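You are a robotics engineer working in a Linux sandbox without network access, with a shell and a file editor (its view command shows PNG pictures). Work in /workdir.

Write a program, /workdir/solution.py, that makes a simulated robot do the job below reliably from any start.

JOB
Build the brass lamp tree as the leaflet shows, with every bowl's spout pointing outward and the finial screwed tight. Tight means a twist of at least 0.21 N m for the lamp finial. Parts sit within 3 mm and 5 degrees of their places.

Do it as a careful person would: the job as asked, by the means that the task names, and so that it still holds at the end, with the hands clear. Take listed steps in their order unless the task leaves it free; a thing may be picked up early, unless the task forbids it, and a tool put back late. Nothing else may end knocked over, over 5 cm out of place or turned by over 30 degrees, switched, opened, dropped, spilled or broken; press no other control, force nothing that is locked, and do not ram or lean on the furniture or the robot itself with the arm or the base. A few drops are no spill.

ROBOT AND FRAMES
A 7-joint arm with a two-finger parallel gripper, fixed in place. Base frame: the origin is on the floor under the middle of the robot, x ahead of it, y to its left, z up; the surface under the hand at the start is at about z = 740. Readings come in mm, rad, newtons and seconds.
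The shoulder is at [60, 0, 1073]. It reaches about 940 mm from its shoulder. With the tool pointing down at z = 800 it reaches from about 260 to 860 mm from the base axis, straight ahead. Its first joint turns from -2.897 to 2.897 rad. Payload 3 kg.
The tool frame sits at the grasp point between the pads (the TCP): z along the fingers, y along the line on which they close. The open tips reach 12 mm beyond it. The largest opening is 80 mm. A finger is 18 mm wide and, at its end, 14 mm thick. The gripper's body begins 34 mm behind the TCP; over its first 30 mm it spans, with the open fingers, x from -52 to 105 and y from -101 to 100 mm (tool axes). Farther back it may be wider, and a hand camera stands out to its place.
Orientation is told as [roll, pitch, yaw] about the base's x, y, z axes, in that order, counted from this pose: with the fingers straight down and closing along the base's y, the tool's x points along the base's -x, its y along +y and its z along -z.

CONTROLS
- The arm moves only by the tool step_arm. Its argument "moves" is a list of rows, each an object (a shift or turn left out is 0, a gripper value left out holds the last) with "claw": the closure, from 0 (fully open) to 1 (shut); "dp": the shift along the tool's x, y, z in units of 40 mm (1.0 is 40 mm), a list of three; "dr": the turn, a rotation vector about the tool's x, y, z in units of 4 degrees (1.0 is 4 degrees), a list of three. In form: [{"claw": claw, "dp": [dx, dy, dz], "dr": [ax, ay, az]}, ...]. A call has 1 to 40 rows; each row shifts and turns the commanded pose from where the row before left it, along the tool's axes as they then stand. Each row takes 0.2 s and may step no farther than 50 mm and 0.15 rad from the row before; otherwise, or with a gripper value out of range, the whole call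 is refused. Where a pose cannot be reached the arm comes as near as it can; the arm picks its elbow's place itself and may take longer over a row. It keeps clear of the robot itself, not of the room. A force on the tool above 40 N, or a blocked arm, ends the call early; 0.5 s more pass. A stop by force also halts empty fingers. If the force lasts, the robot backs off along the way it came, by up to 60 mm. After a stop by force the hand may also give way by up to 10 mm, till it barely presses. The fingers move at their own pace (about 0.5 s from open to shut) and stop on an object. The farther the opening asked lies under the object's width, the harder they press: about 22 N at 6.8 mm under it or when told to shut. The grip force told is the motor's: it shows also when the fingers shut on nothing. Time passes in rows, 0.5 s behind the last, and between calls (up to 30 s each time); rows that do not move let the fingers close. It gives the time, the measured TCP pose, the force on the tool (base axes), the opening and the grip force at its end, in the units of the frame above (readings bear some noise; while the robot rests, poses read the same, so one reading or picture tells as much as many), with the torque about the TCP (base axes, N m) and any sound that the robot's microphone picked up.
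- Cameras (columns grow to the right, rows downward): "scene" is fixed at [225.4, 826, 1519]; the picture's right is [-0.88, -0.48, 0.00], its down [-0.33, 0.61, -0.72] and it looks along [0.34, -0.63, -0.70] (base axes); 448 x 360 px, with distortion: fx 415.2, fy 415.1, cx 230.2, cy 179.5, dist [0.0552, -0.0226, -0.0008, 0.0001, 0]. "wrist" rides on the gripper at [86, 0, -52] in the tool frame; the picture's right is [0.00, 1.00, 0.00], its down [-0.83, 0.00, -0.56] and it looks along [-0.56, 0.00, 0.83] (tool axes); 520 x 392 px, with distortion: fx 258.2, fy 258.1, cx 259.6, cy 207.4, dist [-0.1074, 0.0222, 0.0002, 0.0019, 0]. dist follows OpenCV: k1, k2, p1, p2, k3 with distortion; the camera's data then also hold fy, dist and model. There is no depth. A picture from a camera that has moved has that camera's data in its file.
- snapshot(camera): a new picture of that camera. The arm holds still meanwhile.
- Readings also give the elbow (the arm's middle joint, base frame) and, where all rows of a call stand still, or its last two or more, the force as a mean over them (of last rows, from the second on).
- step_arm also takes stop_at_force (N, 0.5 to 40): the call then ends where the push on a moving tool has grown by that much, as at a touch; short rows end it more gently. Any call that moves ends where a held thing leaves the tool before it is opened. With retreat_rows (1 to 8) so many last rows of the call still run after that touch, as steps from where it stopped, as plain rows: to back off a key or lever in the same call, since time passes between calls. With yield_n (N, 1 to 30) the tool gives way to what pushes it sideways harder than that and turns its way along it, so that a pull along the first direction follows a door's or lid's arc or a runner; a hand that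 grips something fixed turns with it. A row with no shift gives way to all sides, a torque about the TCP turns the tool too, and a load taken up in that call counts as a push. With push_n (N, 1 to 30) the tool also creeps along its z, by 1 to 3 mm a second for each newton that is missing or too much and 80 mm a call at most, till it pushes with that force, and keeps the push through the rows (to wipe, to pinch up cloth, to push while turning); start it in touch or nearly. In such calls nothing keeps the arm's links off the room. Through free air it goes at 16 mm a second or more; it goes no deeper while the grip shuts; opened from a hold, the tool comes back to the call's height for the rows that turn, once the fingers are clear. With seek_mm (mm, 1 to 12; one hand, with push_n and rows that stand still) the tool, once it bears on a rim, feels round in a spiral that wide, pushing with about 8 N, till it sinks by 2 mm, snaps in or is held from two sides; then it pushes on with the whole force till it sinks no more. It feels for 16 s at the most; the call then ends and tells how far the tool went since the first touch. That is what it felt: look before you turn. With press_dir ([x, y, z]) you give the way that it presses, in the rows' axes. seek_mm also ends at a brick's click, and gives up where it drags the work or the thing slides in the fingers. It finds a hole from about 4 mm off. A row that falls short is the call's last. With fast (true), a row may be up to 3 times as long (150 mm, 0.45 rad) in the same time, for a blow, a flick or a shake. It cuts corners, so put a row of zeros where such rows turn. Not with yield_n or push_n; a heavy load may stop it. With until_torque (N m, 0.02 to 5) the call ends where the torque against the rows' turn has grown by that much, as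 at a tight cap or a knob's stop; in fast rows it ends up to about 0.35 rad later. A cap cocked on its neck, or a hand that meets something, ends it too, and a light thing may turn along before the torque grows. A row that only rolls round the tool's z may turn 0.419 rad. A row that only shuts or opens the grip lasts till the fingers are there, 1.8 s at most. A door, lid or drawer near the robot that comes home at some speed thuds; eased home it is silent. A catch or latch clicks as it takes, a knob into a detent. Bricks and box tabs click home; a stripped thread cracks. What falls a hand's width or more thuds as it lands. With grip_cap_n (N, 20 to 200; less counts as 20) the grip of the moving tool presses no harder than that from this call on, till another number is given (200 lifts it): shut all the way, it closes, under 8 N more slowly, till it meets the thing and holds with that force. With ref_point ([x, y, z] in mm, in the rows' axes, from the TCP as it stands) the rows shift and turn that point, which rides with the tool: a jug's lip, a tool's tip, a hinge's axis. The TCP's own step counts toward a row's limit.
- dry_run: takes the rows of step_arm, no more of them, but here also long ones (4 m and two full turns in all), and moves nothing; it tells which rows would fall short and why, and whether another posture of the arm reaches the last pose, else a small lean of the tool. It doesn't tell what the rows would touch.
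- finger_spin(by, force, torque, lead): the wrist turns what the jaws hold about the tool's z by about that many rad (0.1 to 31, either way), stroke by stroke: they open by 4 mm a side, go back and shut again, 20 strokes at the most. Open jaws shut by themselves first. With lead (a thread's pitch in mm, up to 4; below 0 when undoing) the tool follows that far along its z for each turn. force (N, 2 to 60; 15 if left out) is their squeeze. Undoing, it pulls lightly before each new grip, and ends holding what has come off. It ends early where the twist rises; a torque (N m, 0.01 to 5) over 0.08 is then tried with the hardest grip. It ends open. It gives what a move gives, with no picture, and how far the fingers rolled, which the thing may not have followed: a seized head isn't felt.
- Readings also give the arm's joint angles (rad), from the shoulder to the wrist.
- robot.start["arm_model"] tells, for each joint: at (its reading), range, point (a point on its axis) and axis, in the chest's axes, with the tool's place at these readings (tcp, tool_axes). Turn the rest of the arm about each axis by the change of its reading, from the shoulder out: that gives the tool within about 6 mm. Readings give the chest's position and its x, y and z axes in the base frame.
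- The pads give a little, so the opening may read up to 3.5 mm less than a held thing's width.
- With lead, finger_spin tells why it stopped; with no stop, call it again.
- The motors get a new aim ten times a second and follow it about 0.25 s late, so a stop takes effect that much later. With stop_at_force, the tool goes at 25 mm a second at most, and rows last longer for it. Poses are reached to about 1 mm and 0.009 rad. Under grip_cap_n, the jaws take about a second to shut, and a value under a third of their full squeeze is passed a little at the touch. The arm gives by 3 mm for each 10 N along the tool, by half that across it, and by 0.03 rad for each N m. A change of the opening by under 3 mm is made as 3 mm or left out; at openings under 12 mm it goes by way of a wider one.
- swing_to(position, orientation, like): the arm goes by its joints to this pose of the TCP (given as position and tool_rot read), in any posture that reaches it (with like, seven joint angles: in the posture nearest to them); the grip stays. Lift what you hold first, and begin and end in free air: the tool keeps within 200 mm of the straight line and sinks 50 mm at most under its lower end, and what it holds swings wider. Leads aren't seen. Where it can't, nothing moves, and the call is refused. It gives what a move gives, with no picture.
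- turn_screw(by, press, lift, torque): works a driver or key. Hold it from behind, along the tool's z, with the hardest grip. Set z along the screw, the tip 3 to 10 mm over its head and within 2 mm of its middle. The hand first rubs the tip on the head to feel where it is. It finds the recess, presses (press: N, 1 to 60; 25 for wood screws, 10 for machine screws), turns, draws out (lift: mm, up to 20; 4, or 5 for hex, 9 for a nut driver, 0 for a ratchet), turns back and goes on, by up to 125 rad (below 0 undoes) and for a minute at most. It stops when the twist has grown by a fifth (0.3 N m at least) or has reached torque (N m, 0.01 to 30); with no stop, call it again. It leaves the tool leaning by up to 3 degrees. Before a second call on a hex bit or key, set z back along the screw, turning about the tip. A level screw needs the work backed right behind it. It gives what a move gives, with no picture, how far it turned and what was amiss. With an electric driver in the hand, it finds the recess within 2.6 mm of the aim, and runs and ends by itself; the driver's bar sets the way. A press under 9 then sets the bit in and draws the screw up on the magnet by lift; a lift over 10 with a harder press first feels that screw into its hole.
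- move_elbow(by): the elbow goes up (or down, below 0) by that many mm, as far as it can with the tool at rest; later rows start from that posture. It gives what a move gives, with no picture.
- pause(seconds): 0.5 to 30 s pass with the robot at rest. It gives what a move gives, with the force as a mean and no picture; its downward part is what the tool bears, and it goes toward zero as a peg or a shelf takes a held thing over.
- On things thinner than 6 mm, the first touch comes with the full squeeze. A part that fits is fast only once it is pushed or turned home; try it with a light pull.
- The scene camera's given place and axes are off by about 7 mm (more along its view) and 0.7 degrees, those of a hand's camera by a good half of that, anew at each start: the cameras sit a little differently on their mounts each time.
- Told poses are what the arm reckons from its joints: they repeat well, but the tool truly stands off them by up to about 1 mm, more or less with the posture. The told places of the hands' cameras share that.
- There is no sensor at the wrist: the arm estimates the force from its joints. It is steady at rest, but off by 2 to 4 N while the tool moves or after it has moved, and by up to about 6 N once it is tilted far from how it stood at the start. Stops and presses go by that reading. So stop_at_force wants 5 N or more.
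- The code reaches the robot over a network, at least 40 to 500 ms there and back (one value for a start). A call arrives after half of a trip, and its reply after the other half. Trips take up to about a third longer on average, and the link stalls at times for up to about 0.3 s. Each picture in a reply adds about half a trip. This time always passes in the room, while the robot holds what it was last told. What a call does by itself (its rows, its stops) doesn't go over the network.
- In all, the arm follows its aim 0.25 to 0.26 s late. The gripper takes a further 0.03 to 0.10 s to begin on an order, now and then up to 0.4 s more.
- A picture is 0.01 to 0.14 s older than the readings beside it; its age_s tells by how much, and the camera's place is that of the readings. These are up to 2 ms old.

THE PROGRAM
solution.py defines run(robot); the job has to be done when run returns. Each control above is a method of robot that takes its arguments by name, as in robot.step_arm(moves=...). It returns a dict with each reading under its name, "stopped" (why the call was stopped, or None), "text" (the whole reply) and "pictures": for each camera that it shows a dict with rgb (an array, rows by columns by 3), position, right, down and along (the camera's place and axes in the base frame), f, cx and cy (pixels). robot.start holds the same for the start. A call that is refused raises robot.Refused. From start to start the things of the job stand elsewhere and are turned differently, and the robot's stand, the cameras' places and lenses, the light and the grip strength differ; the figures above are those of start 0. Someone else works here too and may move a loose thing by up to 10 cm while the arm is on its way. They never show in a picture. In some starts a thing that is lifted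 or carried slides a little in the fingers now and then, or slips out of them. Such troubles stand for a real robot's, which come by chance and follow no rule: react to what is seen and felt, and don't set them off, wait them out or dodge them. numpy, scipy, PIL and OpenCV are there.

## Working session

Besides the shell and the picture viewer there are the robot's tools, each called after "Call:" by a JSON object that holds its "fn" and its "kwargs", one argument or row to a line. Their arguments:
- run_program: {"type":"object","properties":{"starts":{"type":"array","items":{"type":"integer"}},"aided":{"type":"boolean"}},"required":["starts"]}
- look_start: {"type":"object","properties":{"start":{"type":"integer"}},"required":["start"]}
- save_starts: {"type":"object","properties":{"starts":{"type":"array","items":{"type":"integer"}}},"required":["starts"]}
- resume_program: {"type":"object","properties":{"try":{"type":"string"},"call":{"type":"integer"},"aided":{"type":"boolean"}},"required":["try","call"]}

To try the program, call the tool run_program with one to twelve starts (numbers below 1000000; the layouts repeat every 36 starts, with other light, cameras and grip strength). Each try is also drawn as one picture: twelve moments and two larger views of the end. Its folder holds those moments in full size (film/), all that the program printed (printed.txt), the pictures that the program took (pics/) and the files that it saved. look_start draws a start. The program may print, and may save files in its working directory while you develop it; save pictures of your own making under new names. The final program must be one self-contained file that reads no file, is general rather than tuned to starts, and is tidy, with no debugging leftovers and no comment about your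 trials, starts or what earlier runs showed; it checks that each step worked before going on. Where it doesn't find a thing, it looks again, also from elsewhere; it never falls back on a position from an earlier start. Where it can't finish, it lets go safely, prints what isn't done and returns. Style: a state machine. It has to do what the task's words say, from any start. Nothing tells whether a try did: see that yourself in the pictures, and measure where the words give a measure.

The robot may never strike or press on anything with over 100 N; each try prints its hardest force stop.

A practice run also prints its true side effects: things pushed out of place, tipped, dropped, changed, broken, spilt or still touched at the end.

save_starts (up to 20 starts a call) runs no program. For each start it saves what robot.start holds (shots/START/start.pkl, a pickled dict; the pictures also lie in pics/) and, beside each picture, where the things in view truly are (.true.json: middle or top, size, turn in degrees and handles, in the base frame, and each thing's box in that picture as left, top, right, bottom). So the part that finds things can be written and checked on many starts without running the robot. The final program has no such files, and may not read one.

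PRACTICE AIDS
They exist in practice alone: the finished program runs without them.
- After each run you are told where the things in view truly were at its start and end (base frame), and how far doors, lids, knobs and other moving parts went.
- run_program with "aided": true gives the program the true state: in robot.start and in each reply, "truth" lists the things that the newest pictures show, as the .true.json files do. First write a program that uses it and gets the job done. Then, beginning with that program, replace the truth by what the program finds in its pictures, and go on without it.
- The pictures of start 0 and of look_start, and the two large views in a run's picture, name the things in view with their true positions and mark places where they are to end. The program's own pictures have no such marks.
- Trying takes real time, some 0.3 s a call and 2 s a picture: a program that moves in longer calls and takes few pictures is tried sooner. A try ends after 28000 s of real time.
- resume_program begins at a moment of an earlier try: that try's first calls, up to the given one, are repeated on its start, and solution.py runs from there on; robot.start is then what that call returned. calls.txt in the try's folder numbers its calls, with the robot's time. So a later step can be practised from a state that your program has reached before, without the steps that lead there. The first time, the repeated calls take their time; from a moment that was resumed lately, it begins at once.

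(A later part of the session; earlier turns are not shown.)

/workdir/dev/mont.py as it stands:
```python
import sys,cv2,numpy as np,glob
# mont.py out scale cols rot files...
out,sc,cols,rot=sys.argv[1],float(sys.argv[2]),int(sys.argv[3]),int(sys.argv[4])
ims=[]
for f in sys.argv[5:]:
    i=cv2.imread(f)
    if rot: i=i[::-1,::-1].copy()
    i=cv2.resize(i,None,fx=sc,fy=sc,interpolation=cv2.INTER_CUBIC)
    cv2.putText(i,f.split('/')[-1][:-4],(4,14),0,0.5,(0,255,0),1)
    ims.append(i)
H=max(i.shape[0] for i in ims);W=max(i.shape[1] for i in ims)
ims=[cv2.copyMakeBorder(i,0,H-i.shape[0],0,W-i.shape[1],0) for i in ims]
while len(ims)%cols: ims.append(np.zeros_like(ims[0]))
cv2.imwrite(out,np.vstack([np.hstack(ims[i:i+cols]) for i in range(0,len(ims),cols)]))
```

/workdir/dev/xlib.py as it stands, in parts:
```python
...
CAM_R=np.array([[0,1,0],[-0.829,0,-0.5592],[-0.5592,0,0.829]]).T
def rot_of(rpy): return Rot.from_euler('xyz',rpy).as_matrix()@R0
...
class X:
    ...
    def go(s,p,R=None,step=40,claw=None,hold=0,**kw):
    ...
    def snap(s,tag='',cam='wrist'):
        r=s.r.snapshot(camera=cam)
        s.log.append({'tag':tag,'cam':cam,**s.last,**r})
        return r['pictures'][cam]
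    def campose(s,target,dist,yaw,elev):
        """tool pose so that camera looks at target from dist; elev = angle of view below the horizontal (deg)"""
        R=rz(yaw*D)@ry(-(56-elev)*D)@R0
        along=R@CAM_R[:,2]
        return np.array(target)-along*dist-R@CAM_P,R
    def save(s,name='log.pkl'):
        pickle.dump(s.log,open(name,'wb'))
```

View /workdir/v/a.png

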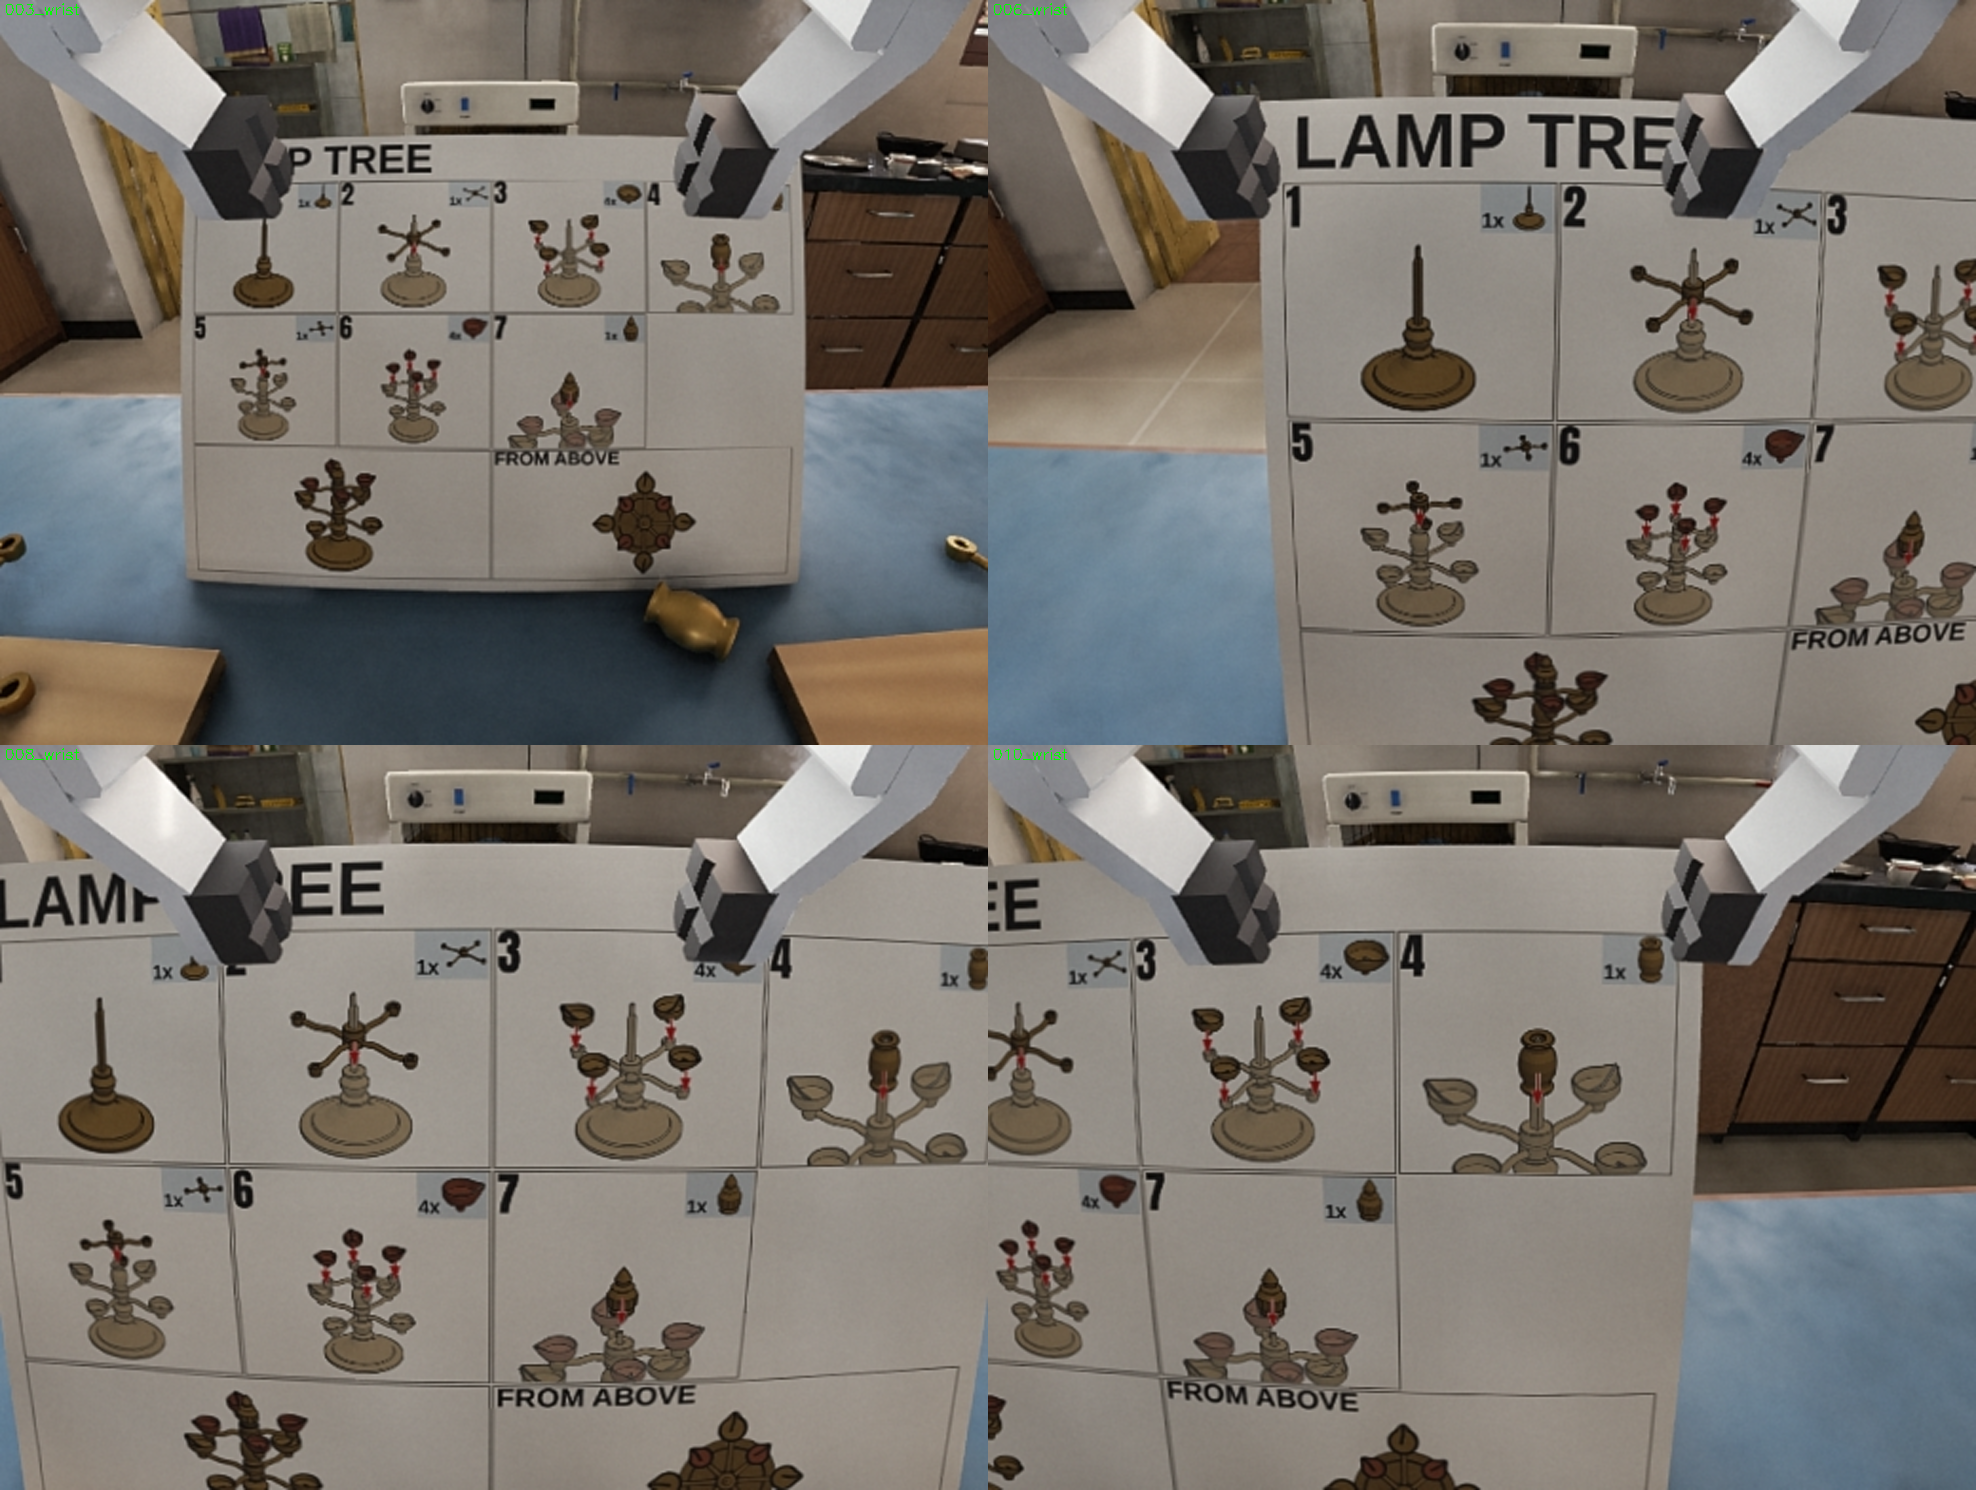

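View /workdir/v/b.png

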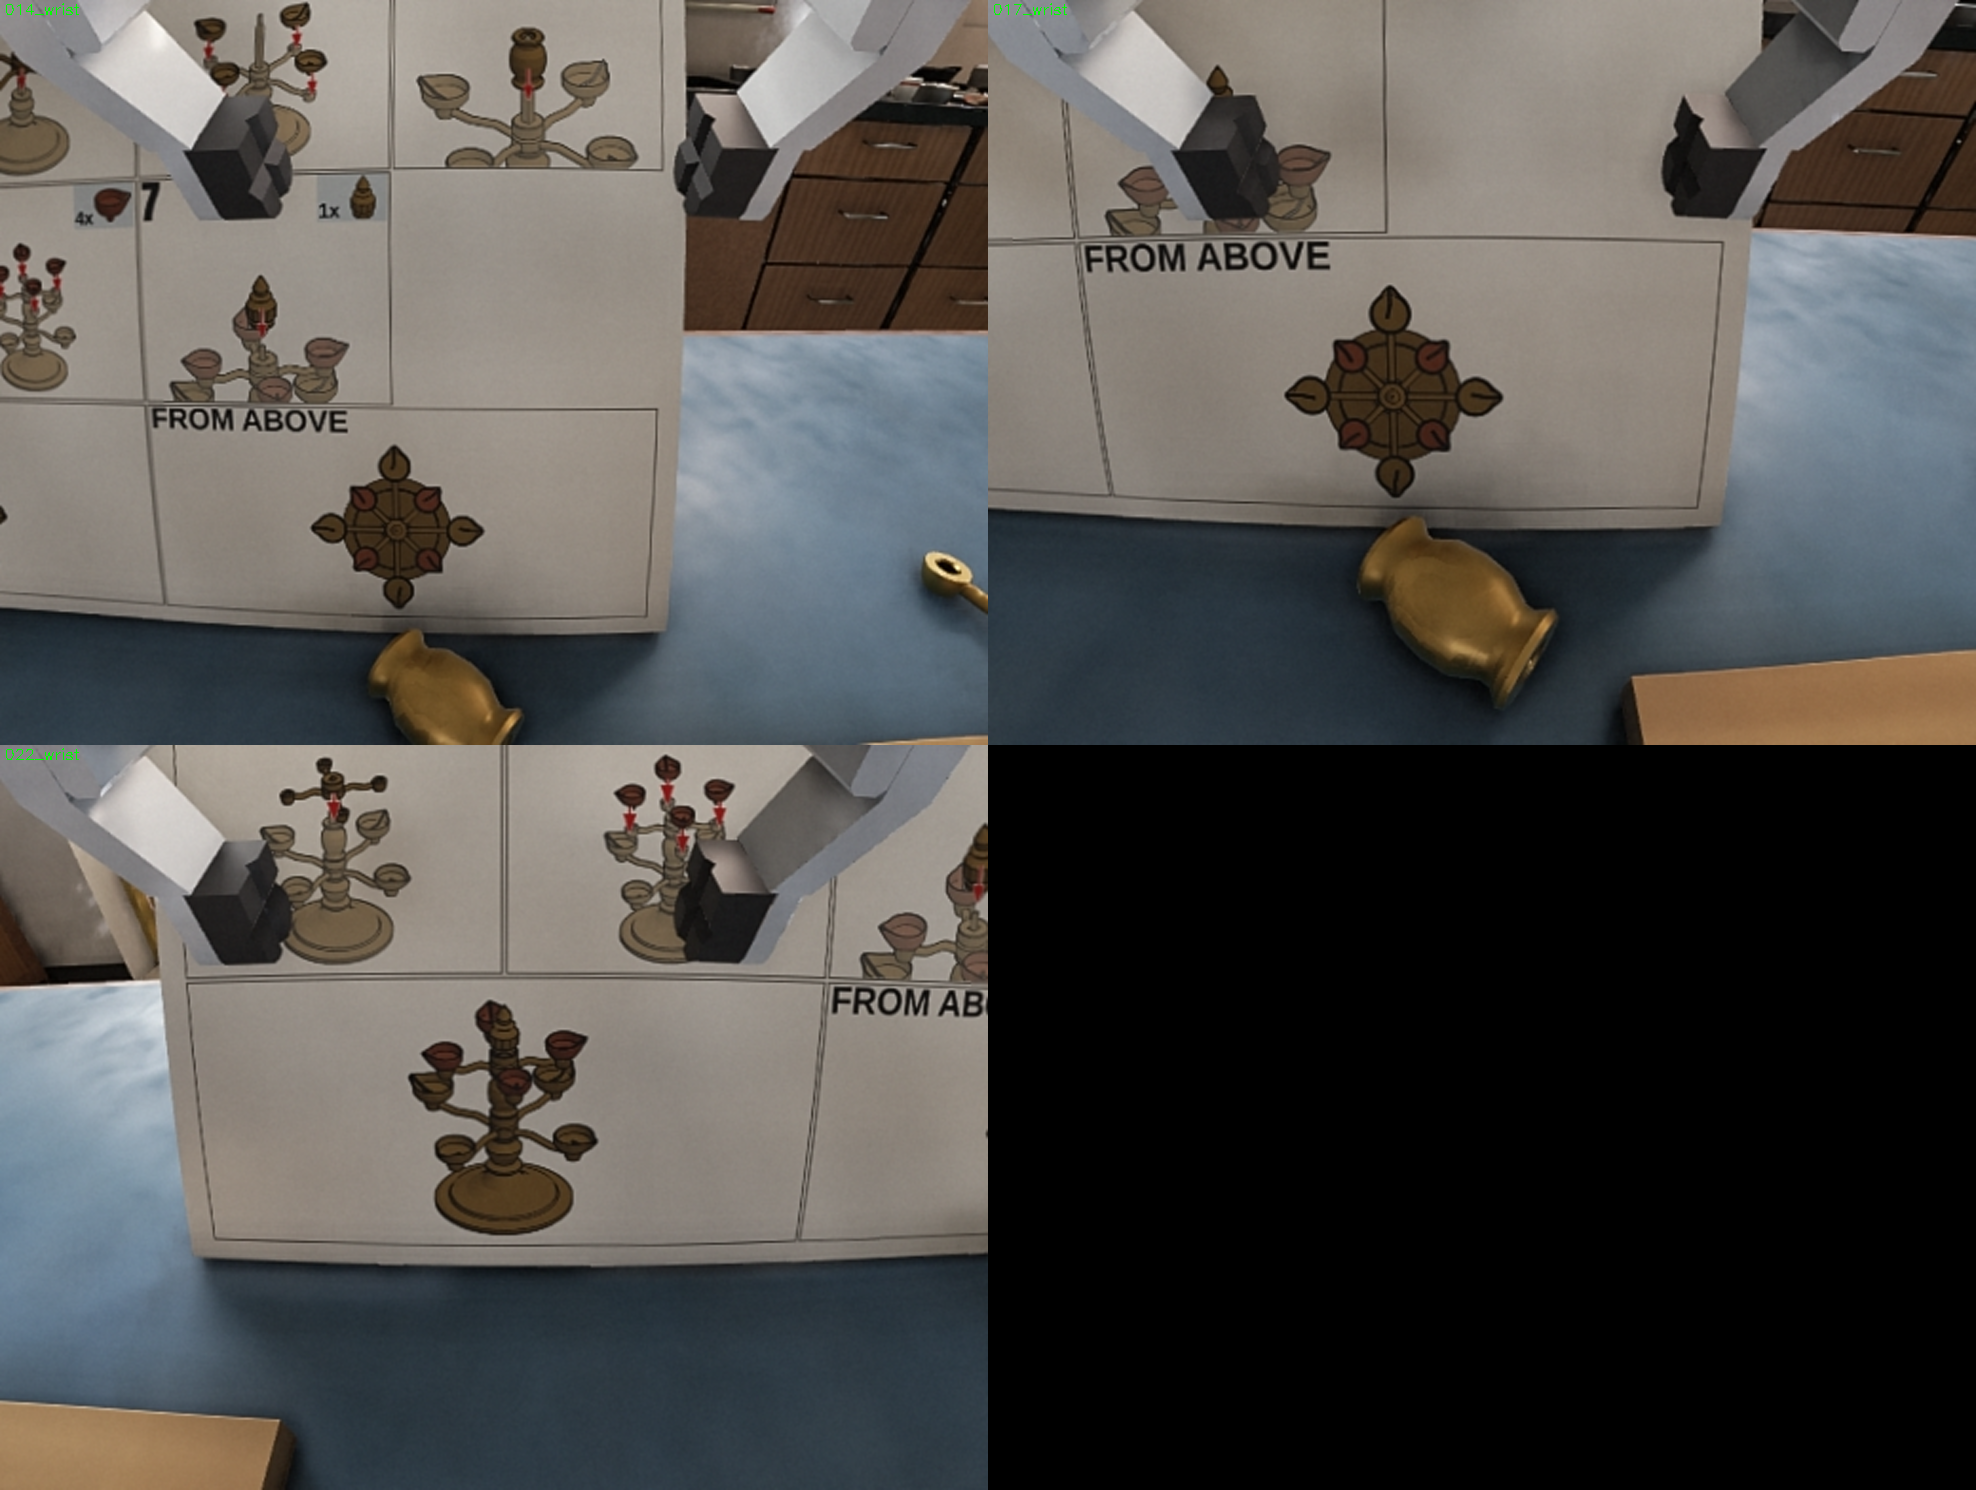

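```bash
cd /workdir; cat > dev/e2.py <<'E'
def run(robot):
    x=X(robot)
    def look(t,dist,yaw,elev,tag,up=1040):
        p,R=x.campose(t,dist,yaw,elev)
        if up:
            x.go([x.p[0],x.p[1],max(up,x.p[2])]); x.go([p[0],p[1],max(up,p[2])],R)
        x.go(p,R); x.snap(tag)
    # rod
    look([614,33,930],130,0,56,'rod'); look([614,33,930],110,0,85,'rod'); look([614,33,930],130,90,56,'rod'); look([614,33,870],200,0,35,'rod')
    look([715,413,775],130,0,85,'wide'); look([715,413,775],160,45,45,'wide',0); look([715,413,775],200,0,30,'wide',0)
    look([755,-307,775],130,0,85,'narrow'); look([755,-307,775],150,0,40,'narrow',0)
    look([396,375,755],110,0,88,'bowl'); look([396,375,755],150,0,40,'bowl',0); look([456,242,755],110,0,85,'bowl');look([456,242,755],150,0,45,'bowl',0)
    look([465,521,755],150,-60,45,'bowl')
    look([345,-327,755],110,0,88,'cbowl'); look([475,-77,755],150,0,45,'cbowl');
    look([652,-47,752],150,90,75,'fin')
    look([763,-55,756],120,0,70,'stem')
    x.go([x.p[0],x.p[1],1050])
    x.save()
E
cat dev/xlib.py dev/e2.py > solution.py
```

```text
(no output)
```

Call:
{"fn": "run_program", "kwargs": {
  "starts": [37],
  "aided": true
}}

```text
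start 37: the program ran to its end; ended at 114 s after 63 calls; force stops 1, the hardest at 40 N; side effects: none; picture: runs/006_start37/film.png
truly, at the start (base frame, mm): lamp tree foot middle [614.0, 33.0, 842.0], turned 84.0 degrees; brass lamp bowl middle [465.0, 521.0, 749.0], turned 159.0 degrees; brass lamp bowl middle [519.0, 329.0, 759.0], turned 85.0 degrees; brass lamp bowl middle [396.0, 375.0, 753.0], turned 145.0 degrees; brass lamp bowl middle [456.0, 242.0, 754.0], turned 83.0 degrees; copper lamp bowl middle [475.0, -77.0, 749.0], turned -165.0 degrees; copper lamp bowl middle [345.0, -327.0, 753.0], turned -114.0 degrees; copper lamp bowl middle [321.0, -163.0, 753.0], turned -151.0 degrees; copper lamp bowl middle [535.0, -394.0, 751.0], turned 111.0 degrees; wide lamp cross middle [715.0, 413.0, 769.0], turned -2.0 degrees; lamp stem middle [763.0, -55.0, 756.0], turned -37.0 degrees; narrow lamp cross middle [755.0, -307.0, 766.0], turned -64.0 degrees; lamp finial middle [652.0, -47.0, 752.0], turned -51.0 degrees; copper bowl board middle [604.0, -239.0, 748.0], turned -90.0 degrees; lamp tree leaflet middle [891.0, 66.0, 873.0], turned -91.0 degrees
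truly, at the end (base frame, mm): lamp tree foot middle [614.0, 33.0, 842.0], turned 84.0 degrees; brass lamp bowl middle [465.0, 521.0, 749.0], turned 159.0 degrees; brass lamp bowl middle [519.0, 329.0, 759.0], turned 85.0 degrees; brass lamp bowl middle [396.0, 375.0, 753.0], turned 145.0 degrees; brass lamp bowl middle [456.0, 242.0, 754.0], turned 83.0 degrees; copper lamp bowl middle [475.0, -77.0, 749.0], turned -165.0 degrees; copper lamp bowl middle [345.0, -327.0, 753.0], turned -114.0 degrees; copper lamp bowl middle [321.0, -163.0, 753.0], turned -151.0 degrees; copper lamp bowl middle [535.0, -394.0, 751.0], turned 111.0 degrees; wide lamp cross middle [715.0, 413.0, 769.0], turned -2.0 degrees; lamp stem middle [763.0, -55.0, 756.0], turned -37.0 degrees; narrow lamp cross middle [755.0, -307.0, 766.0], turned -64.0 degrees; lamp finial middle [652.0, -47.0, 752.0], turned -51.0 degrees; lamp tree leaflet middle [902.0, 65.0, 873.0], turned -89.0 degrees; copper bowl board middle [604.0, -239.0, 748.0], turned -90.0 degrees
 F [-0.1, -1.0, -0.3] w 79.9 None t 63.4 []
go [444.3 242.  826.4] -> [444.7 241.9 825.9] err [ 0.4 -0.1 -0.5] rot [-0.06  0.11 -0.3 ] F [0.6, 0.8, 0.8] w 79.9 None t 66.6 []
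go [ 444.7  241.9 1040. ] -> [ 443.9  242.1 1039.9] err [-0.8  0.2 -0.1] rot [ 0.11 -0.    0.02] F [0.0, 1.5, 1.7] w 79.9 None t 69.3 []
go [ 459.1  531.2 1040. ] -> [ 459.4  531.4 1040.3] err [0.3 0.2 0.3] rot [0.04 0.15 0.16] F [-1.0, 0.8, 0.6] w 79.9 None t 72.6 []
go [459.1 531.2 826.4] -> [459.2 530.1 826.3] err [ 0.1 -1.1 -0.1] rot [-0.12 -0.26 -0.24] F [0.9, 1.3, 0.8] w 79.9 None t 74.6 []
go [ 459.2  530.1 1040. ] -> [ 459.1  531.  1039.9] err [-0.1  0.9 -0.1] rot [0.1  0.06 0.11] F [0.7, 0.6, 0.0] w 79.9 None t 77.0 []
go [ 386.5 -327.  1040. ] -> [ 389.1 -325.3 1041.2] err [2.6 1.7 1.2] rot [ 0.    0.2  -0.06] F [-2.1, -2.2, -1.5] w 79.9 None t 82.9 []
go [ 386.5 -327.   775.3] -> [ 386.6 -328.2  774.8] err [ 0.1 -1.2 -0.5] rot [-0.    0.09  0.29] F [-1.7, -0.7, -1.2] w 79.9 None t 85.9 []
go [ 386.6 -328.2 1040. ] -> [ 385.1 -328.5 1040.8] err [-1.5 -0.3  0.8] rot [ 0.   -0.17 -0.  ] F [-1.1, -1.7, -1.7] w 79.9 None t 88.6 []
go [ 463.3  -77.  1040. ] -> [ 463.6  -77.6 1039.3] err [ 0.3 -0.6 -0.7] rot [-0.23 -0.11 -0.33] F [0.2, -0.4, 1.2] w 79.9 None t 90.9 []
go [463.3 -77.  826.4] -> [463.1 -74.9 826.4] err [-0.2  2.1 -0. ] rot [ 0.39 -0.    0.19] F [0.9, 2.1, 1.3] w 79.9 None t 93.6 []
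go [ 463.1  -74.9 1040. ] -> [ 463.9  -75.1 1040.4] err [ 0.8 -0.2  0.4] rot [-0.23  0.17  0.13] F [0.5, 1.1, 0.1] w 79.9 None t 96.9 []
go [ 652.   -21.4 1040. ] -> [ 652.5  -21.7 1039.9] err [ 0.5 -0.3 -0.1] rot [0.32 0.11 0.2 ] F [-1.0, -0.2, 0.4] w 79.9 None t 100.4 []
go [652.  -21.4 819.7] -> [652.4 -23.2 851.4] err [ 0.4 -1.8 31.7] rot [ 0.09 -0.   -0.1 ] F [-1.6, -0.9, 4.7] w 79.9 stopped in row 6: the force on the tool passed its limit at 40 N (the readings are from after the stop); the commanded pose is now the measured one t 102.5 []
go [ 652.4  -23.2 1040. ] -> [ 652.6  -21.5 1040.7] err [0.2 1.7 0.7] rot [-0.29 -0.16 -0.06] F [0.3, 2.9, 0.3] w 79.9 None t 104.8 []
go [ 792.8  -55.  1040. ] -> [ 786.6  -53.9 1038.9] err [-6.2  1.1 -1.1] rot [-0.12  0.21  3.41] F [-0.8, 0.1, -0.4] w 79.9 None t 108.4 []
go [792.8 -55.  797.5] -> [792.7 -55.8 798.2] err [-0.1 -0.8  0.7] rot [-0.5   0.09  0.24] F [-1.6, -0.2, -1.0] w 79.9 None t 110.7 []
go [ 792.7  -55.8 1050. ] -> [ 791.2  -56.7 1026.8] err [ -1.5  -0.9 -23.2] rot [ 0.28 -0.4  -0.07] F [-0.8, -0.7, -1.8] w 79.9 None t 113.5 []
```

```bash
cd /workdir; F=$(ls runs/006_start37/pics/*wrist.png | tail -n +2); echo $F | wc -w; python3 dev/mont.py v/a.png 1.25 3 1 $(echo "$F" | sed -n 1,9p);  python3 dev/mont.py v/b.png 1.25 3 1 $(echo "$F" | sed -n 10,18p)
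```

```text
18
```

View /workdir/v/a.png

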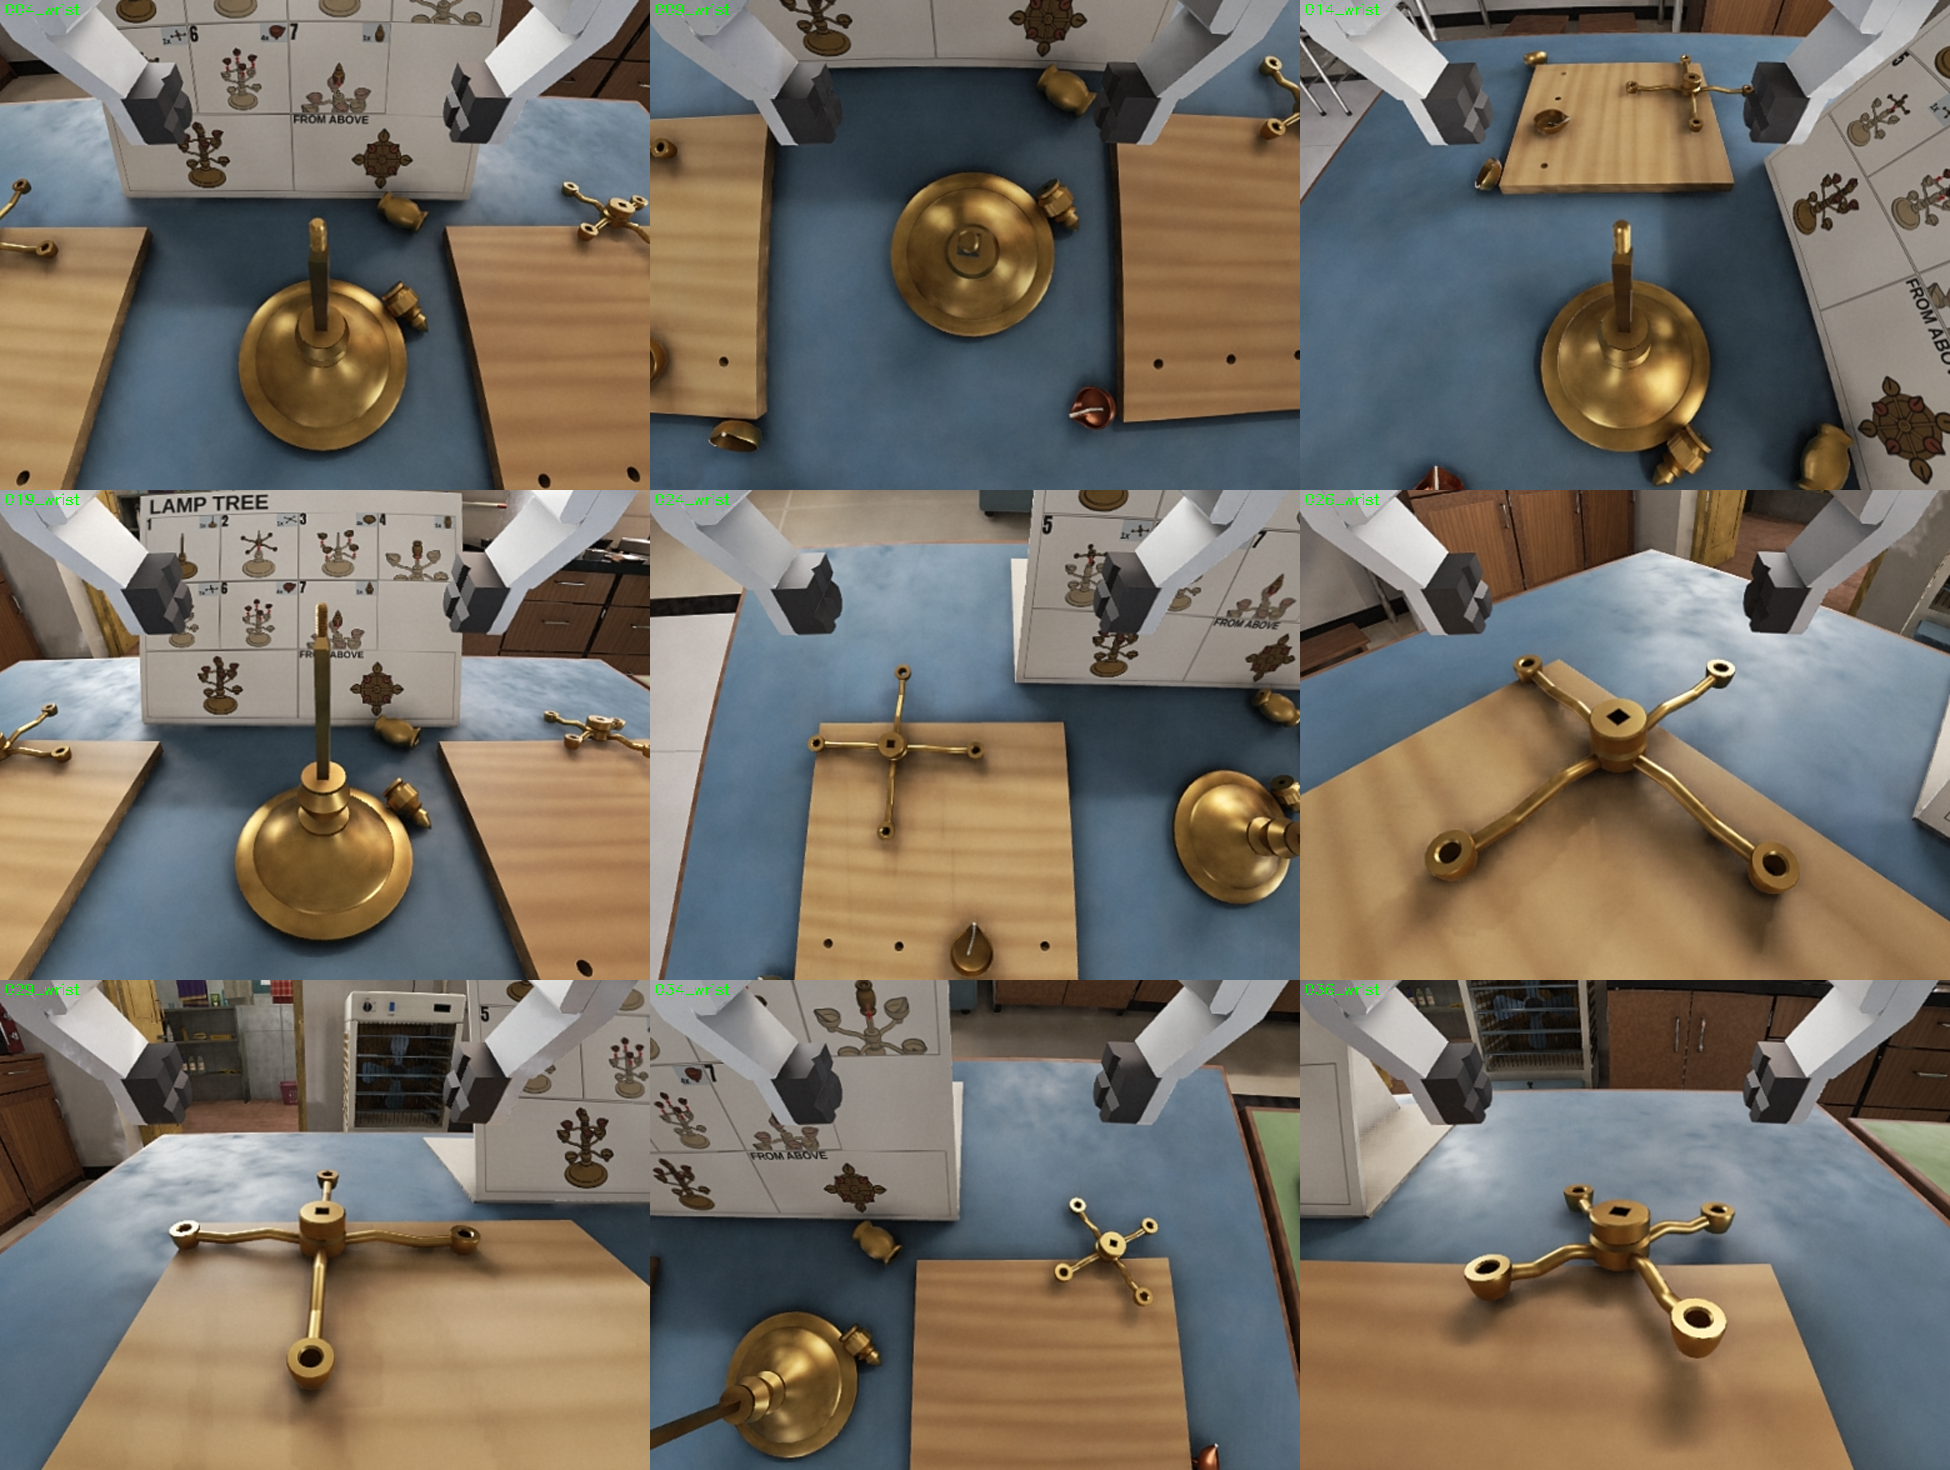

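View /workdir/v/b.png

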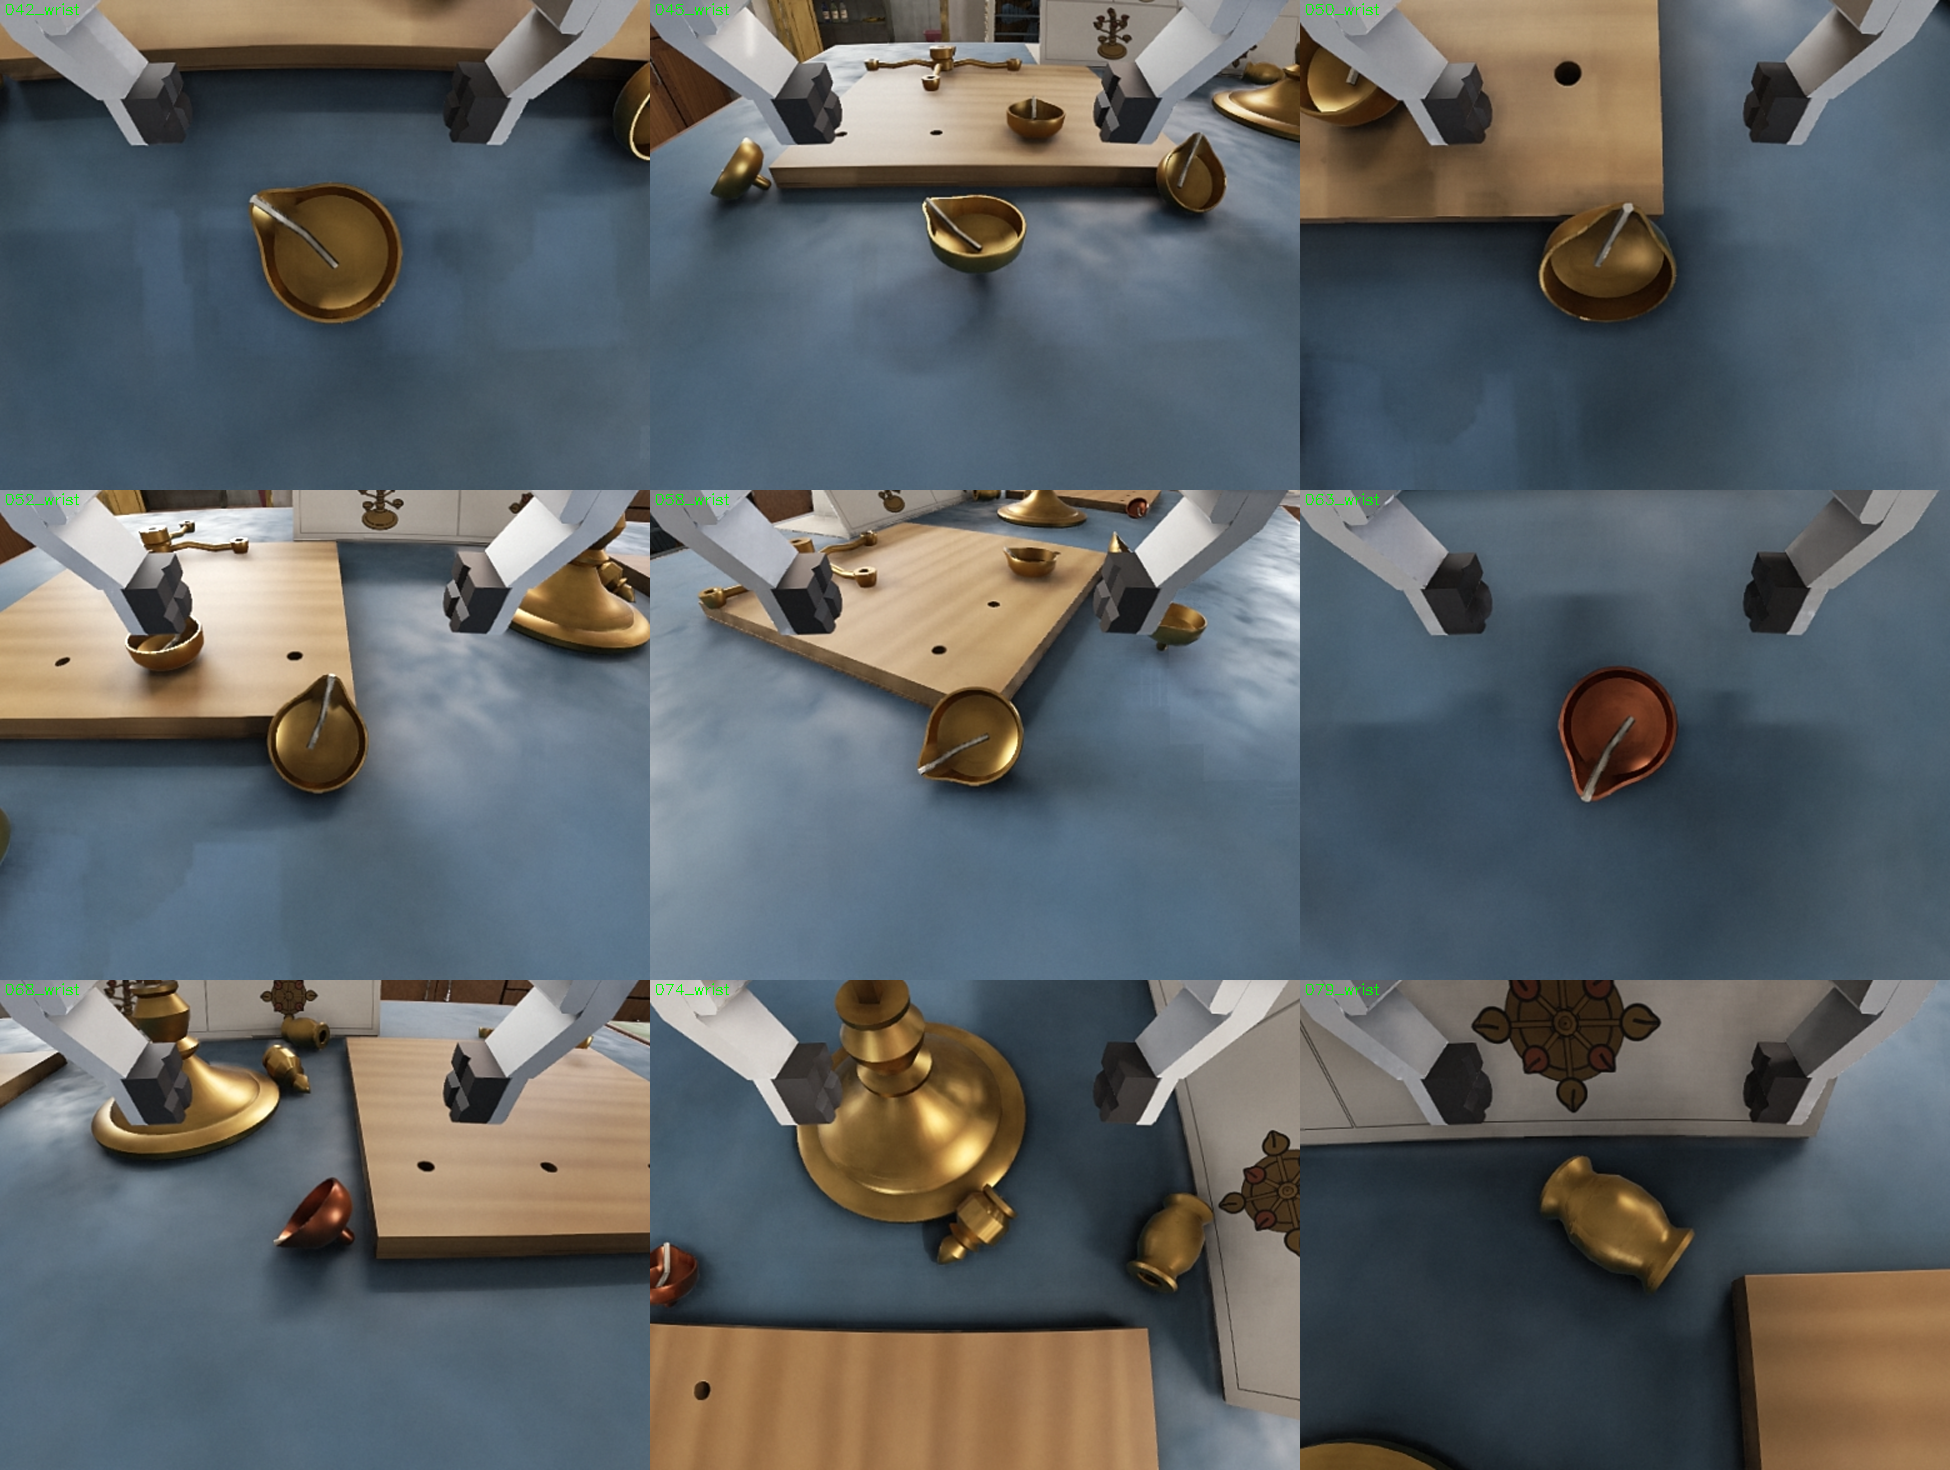

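View /workdir/runs/006_start37/film.png

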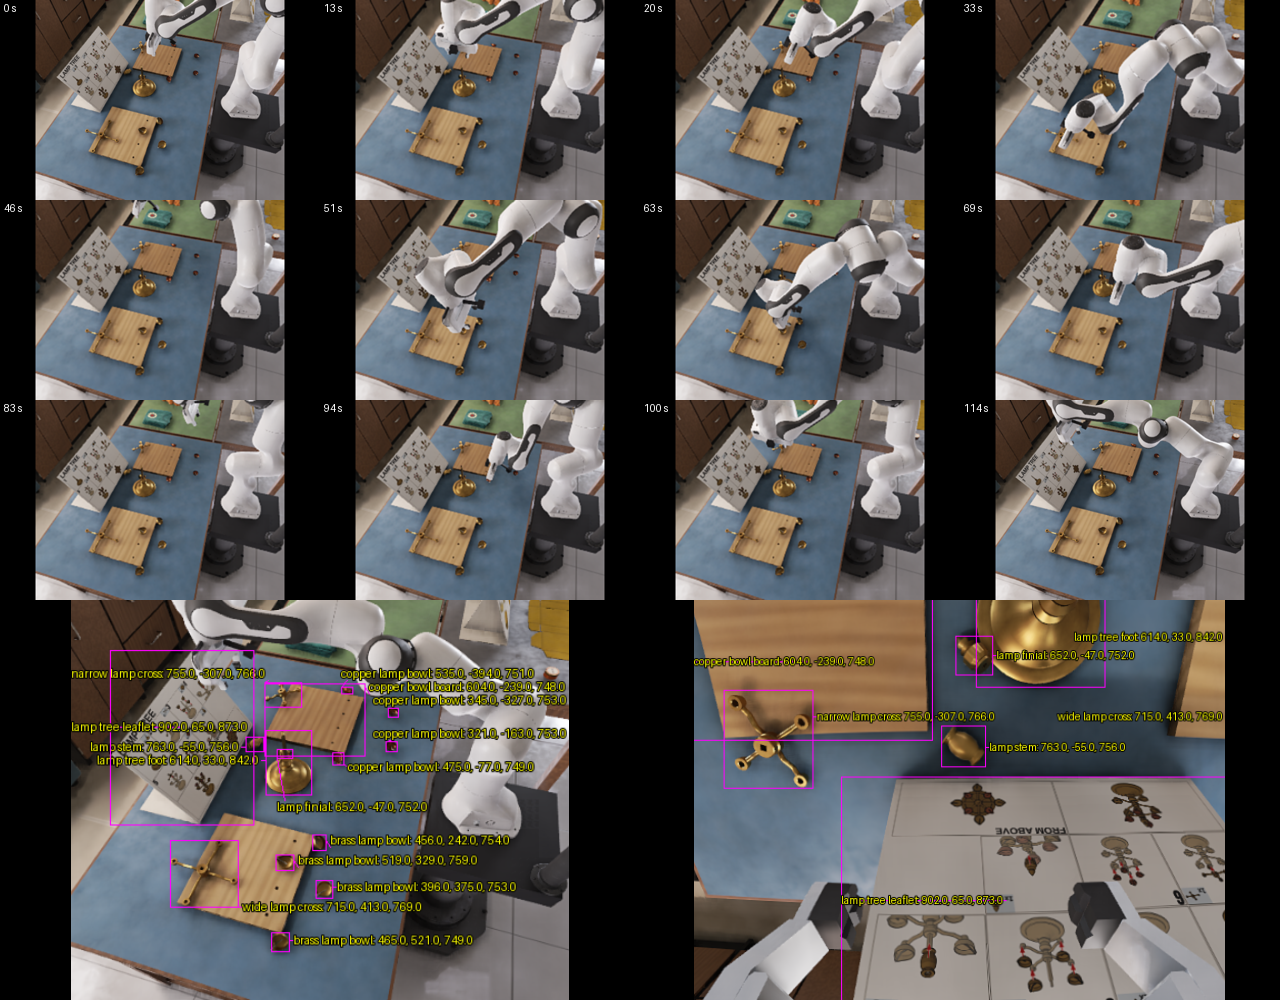

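```bash
cd /workdir
cat > dev/ba.py <<'E'
import sys,pickle,numpy as np,cv2
sys.path.insert(0,'/workdir/dev')
from xlib import *
from scipy.optimize import least_squares
def load(run): return pickle.load(open(f'/workdir/runs/{run}/log.pkl','rb'))
def cam(pic):
    R=np.array([pic['right'],pic['down'],pic['along']]).T
    u,s,vt=np.linalg.svd(R); return np.array(pic['position'],float),u@vt
def Kd(pic): return np.array([[pic['f'],0,pic['cx']],[0,pic['fy'],pic['cy']],[0,0,1.]]),np.array(pic['dist'],float)
if __name__=='__main__':
    L=load('006_start37')
    for e in L:
        pic=e['pictures']['wrist']; c,R=cam(pic); Rt=rot_of(e['tool_rot']); p=np.array(e['position'])
        print(e['tag'],np.round(Rt.T@(c-p),2),np.round(Rot.from_matrix(CAM_R.T@Rt.T@R).as_rotvec()/D,2),pic['age_s'],e['joint angles'])
    print(L[0].keys())
E
python3 dev/ba.py
```

```text
rod [ 87.1   -0.62 -51.78] [-0.3  -0.06  0.11] 0.115 [0.318, 0.162, -0.269, 2.101, 0.058, 0.883, 0.016]
rod [ 86.6   -0.5  -50.56] [-0.29  0.06  0.07] 0.136 [0.232, 0.6, -0.236, 1.491, 0.131, 1.578, -0.033]
rod [ 87.25   0.83 -51.36] [-0.3   0.02  0.06] 0.124 [0.161, 0.127, -0.079, 2.14, 0.019, 0.881, -1.497]
rod [ 87.6   -1.   -51.35] [-0.23 -0.03  0.05] 0.121 [0.037, -0.112, 0.026, 2.644, -0.079, 0.241, 0.133]
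wide [ 86.65  -0.58 -50.62] [-0.18 -0.04  0.11] 0.129 [0.368, 1.049, 0.195, 0.496, -0.023, 1.881, 0.483]
wide [ 87.4   -0.11 -51.95] [-0.36 -0.11 -0.01] 0.134 [0.356, 0.833, 0.243, 1.47, -0.213, 0.679, -0.126]
wide [ 87.29  -1.14 -52.06] [-0.16  0.04  0.  ] 0.108 [0.876, 0.663, -0.274, 1.815, -0.342, 0.337, 0.991]
narrow [ 86.87  -0.46 -50.82] [-0.19 -0.02  0.07] 0.12 [-0.136, 1.08, -0.257, 0.44, 0.148, 1.934, -0.264]
narrow [ 86.84  -1.16 -51.82] [-0.27 -0.02  0.06] 0.131 [-0.318, 0.778, -0.134, 1.59, 0.386, 0.552, -0.71]
bowl [ 86.9   -0.51 -51.28] [-0.23  0.04  0.04] 0.127 [0.506, 0.677, 0.187, 1.899, 0.262, 1.037, 0.489]
bowl [ 86.98  -0.61 -51.85] [-0.11 -0.1  -0.  ] 0.107 [1.258, 0.316, -0.396, 2.501, -0.534, 0.195, 1.405]
bowl [ 87.28  -0.62 -51.09] [-0.33  0.08  0.19] 0.139 [0.979, 0.696, -0.56, 1.986, 0.618, 1.14, 0.016]
bowl [ 87.01  -0.33 -51.66] [-0.24  0.03  0.16] 0.131 [1.438, 0.332, -0.719, 2.611, 0.559, 0.161, 0.222]
bowl [ 87.28  -0.56 -52.1 ] [-0.11 -0.01  0.06] 0.134 [1.813, 1.162, -1.1, 1.614, 0.92, 1.105, 1.548]
cbowl [ 86.88  -0.37 -51.4 ] [-0.19 -0.    0.03] 0.13 [1.819, -0.661, -2.494, 2.122, -0.819, 1.145, -0.093]
cbowl [ 86.96  -0.65 -51.55] [-0.26 -0.02  0.09] 0.139 [2.21, -0.204, -2.571, 2.752, -0.684, 0.051, 0.297]
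fin [ 86.63   0.38 -51.72] [-0.27 -0.07 -0.  ] 0.115 [2.358, -0.705, -2.251, 1.972, -1.08, 1.03, -0.838]
stem [ 8.678e+01 -2.000e-02 -5.121e+01] [-0.2   0.06  0.14] 0.116 [2.667, -1.351, -2.222, 0.866, -0.911, 1.499, 0.206]
dict_keys(['tag', 'cam', 'stopped', 'text', 'clock', 'position', 'tool_rot', 'wrist_force', 'ft_torque', 'grip_width', 'gripper_force', 'joint angles', 'elbow', "joints allow a turn about the tool's z of", 'chest position', 'chest axes', 'truth', 'pictures', 'taken'])
```

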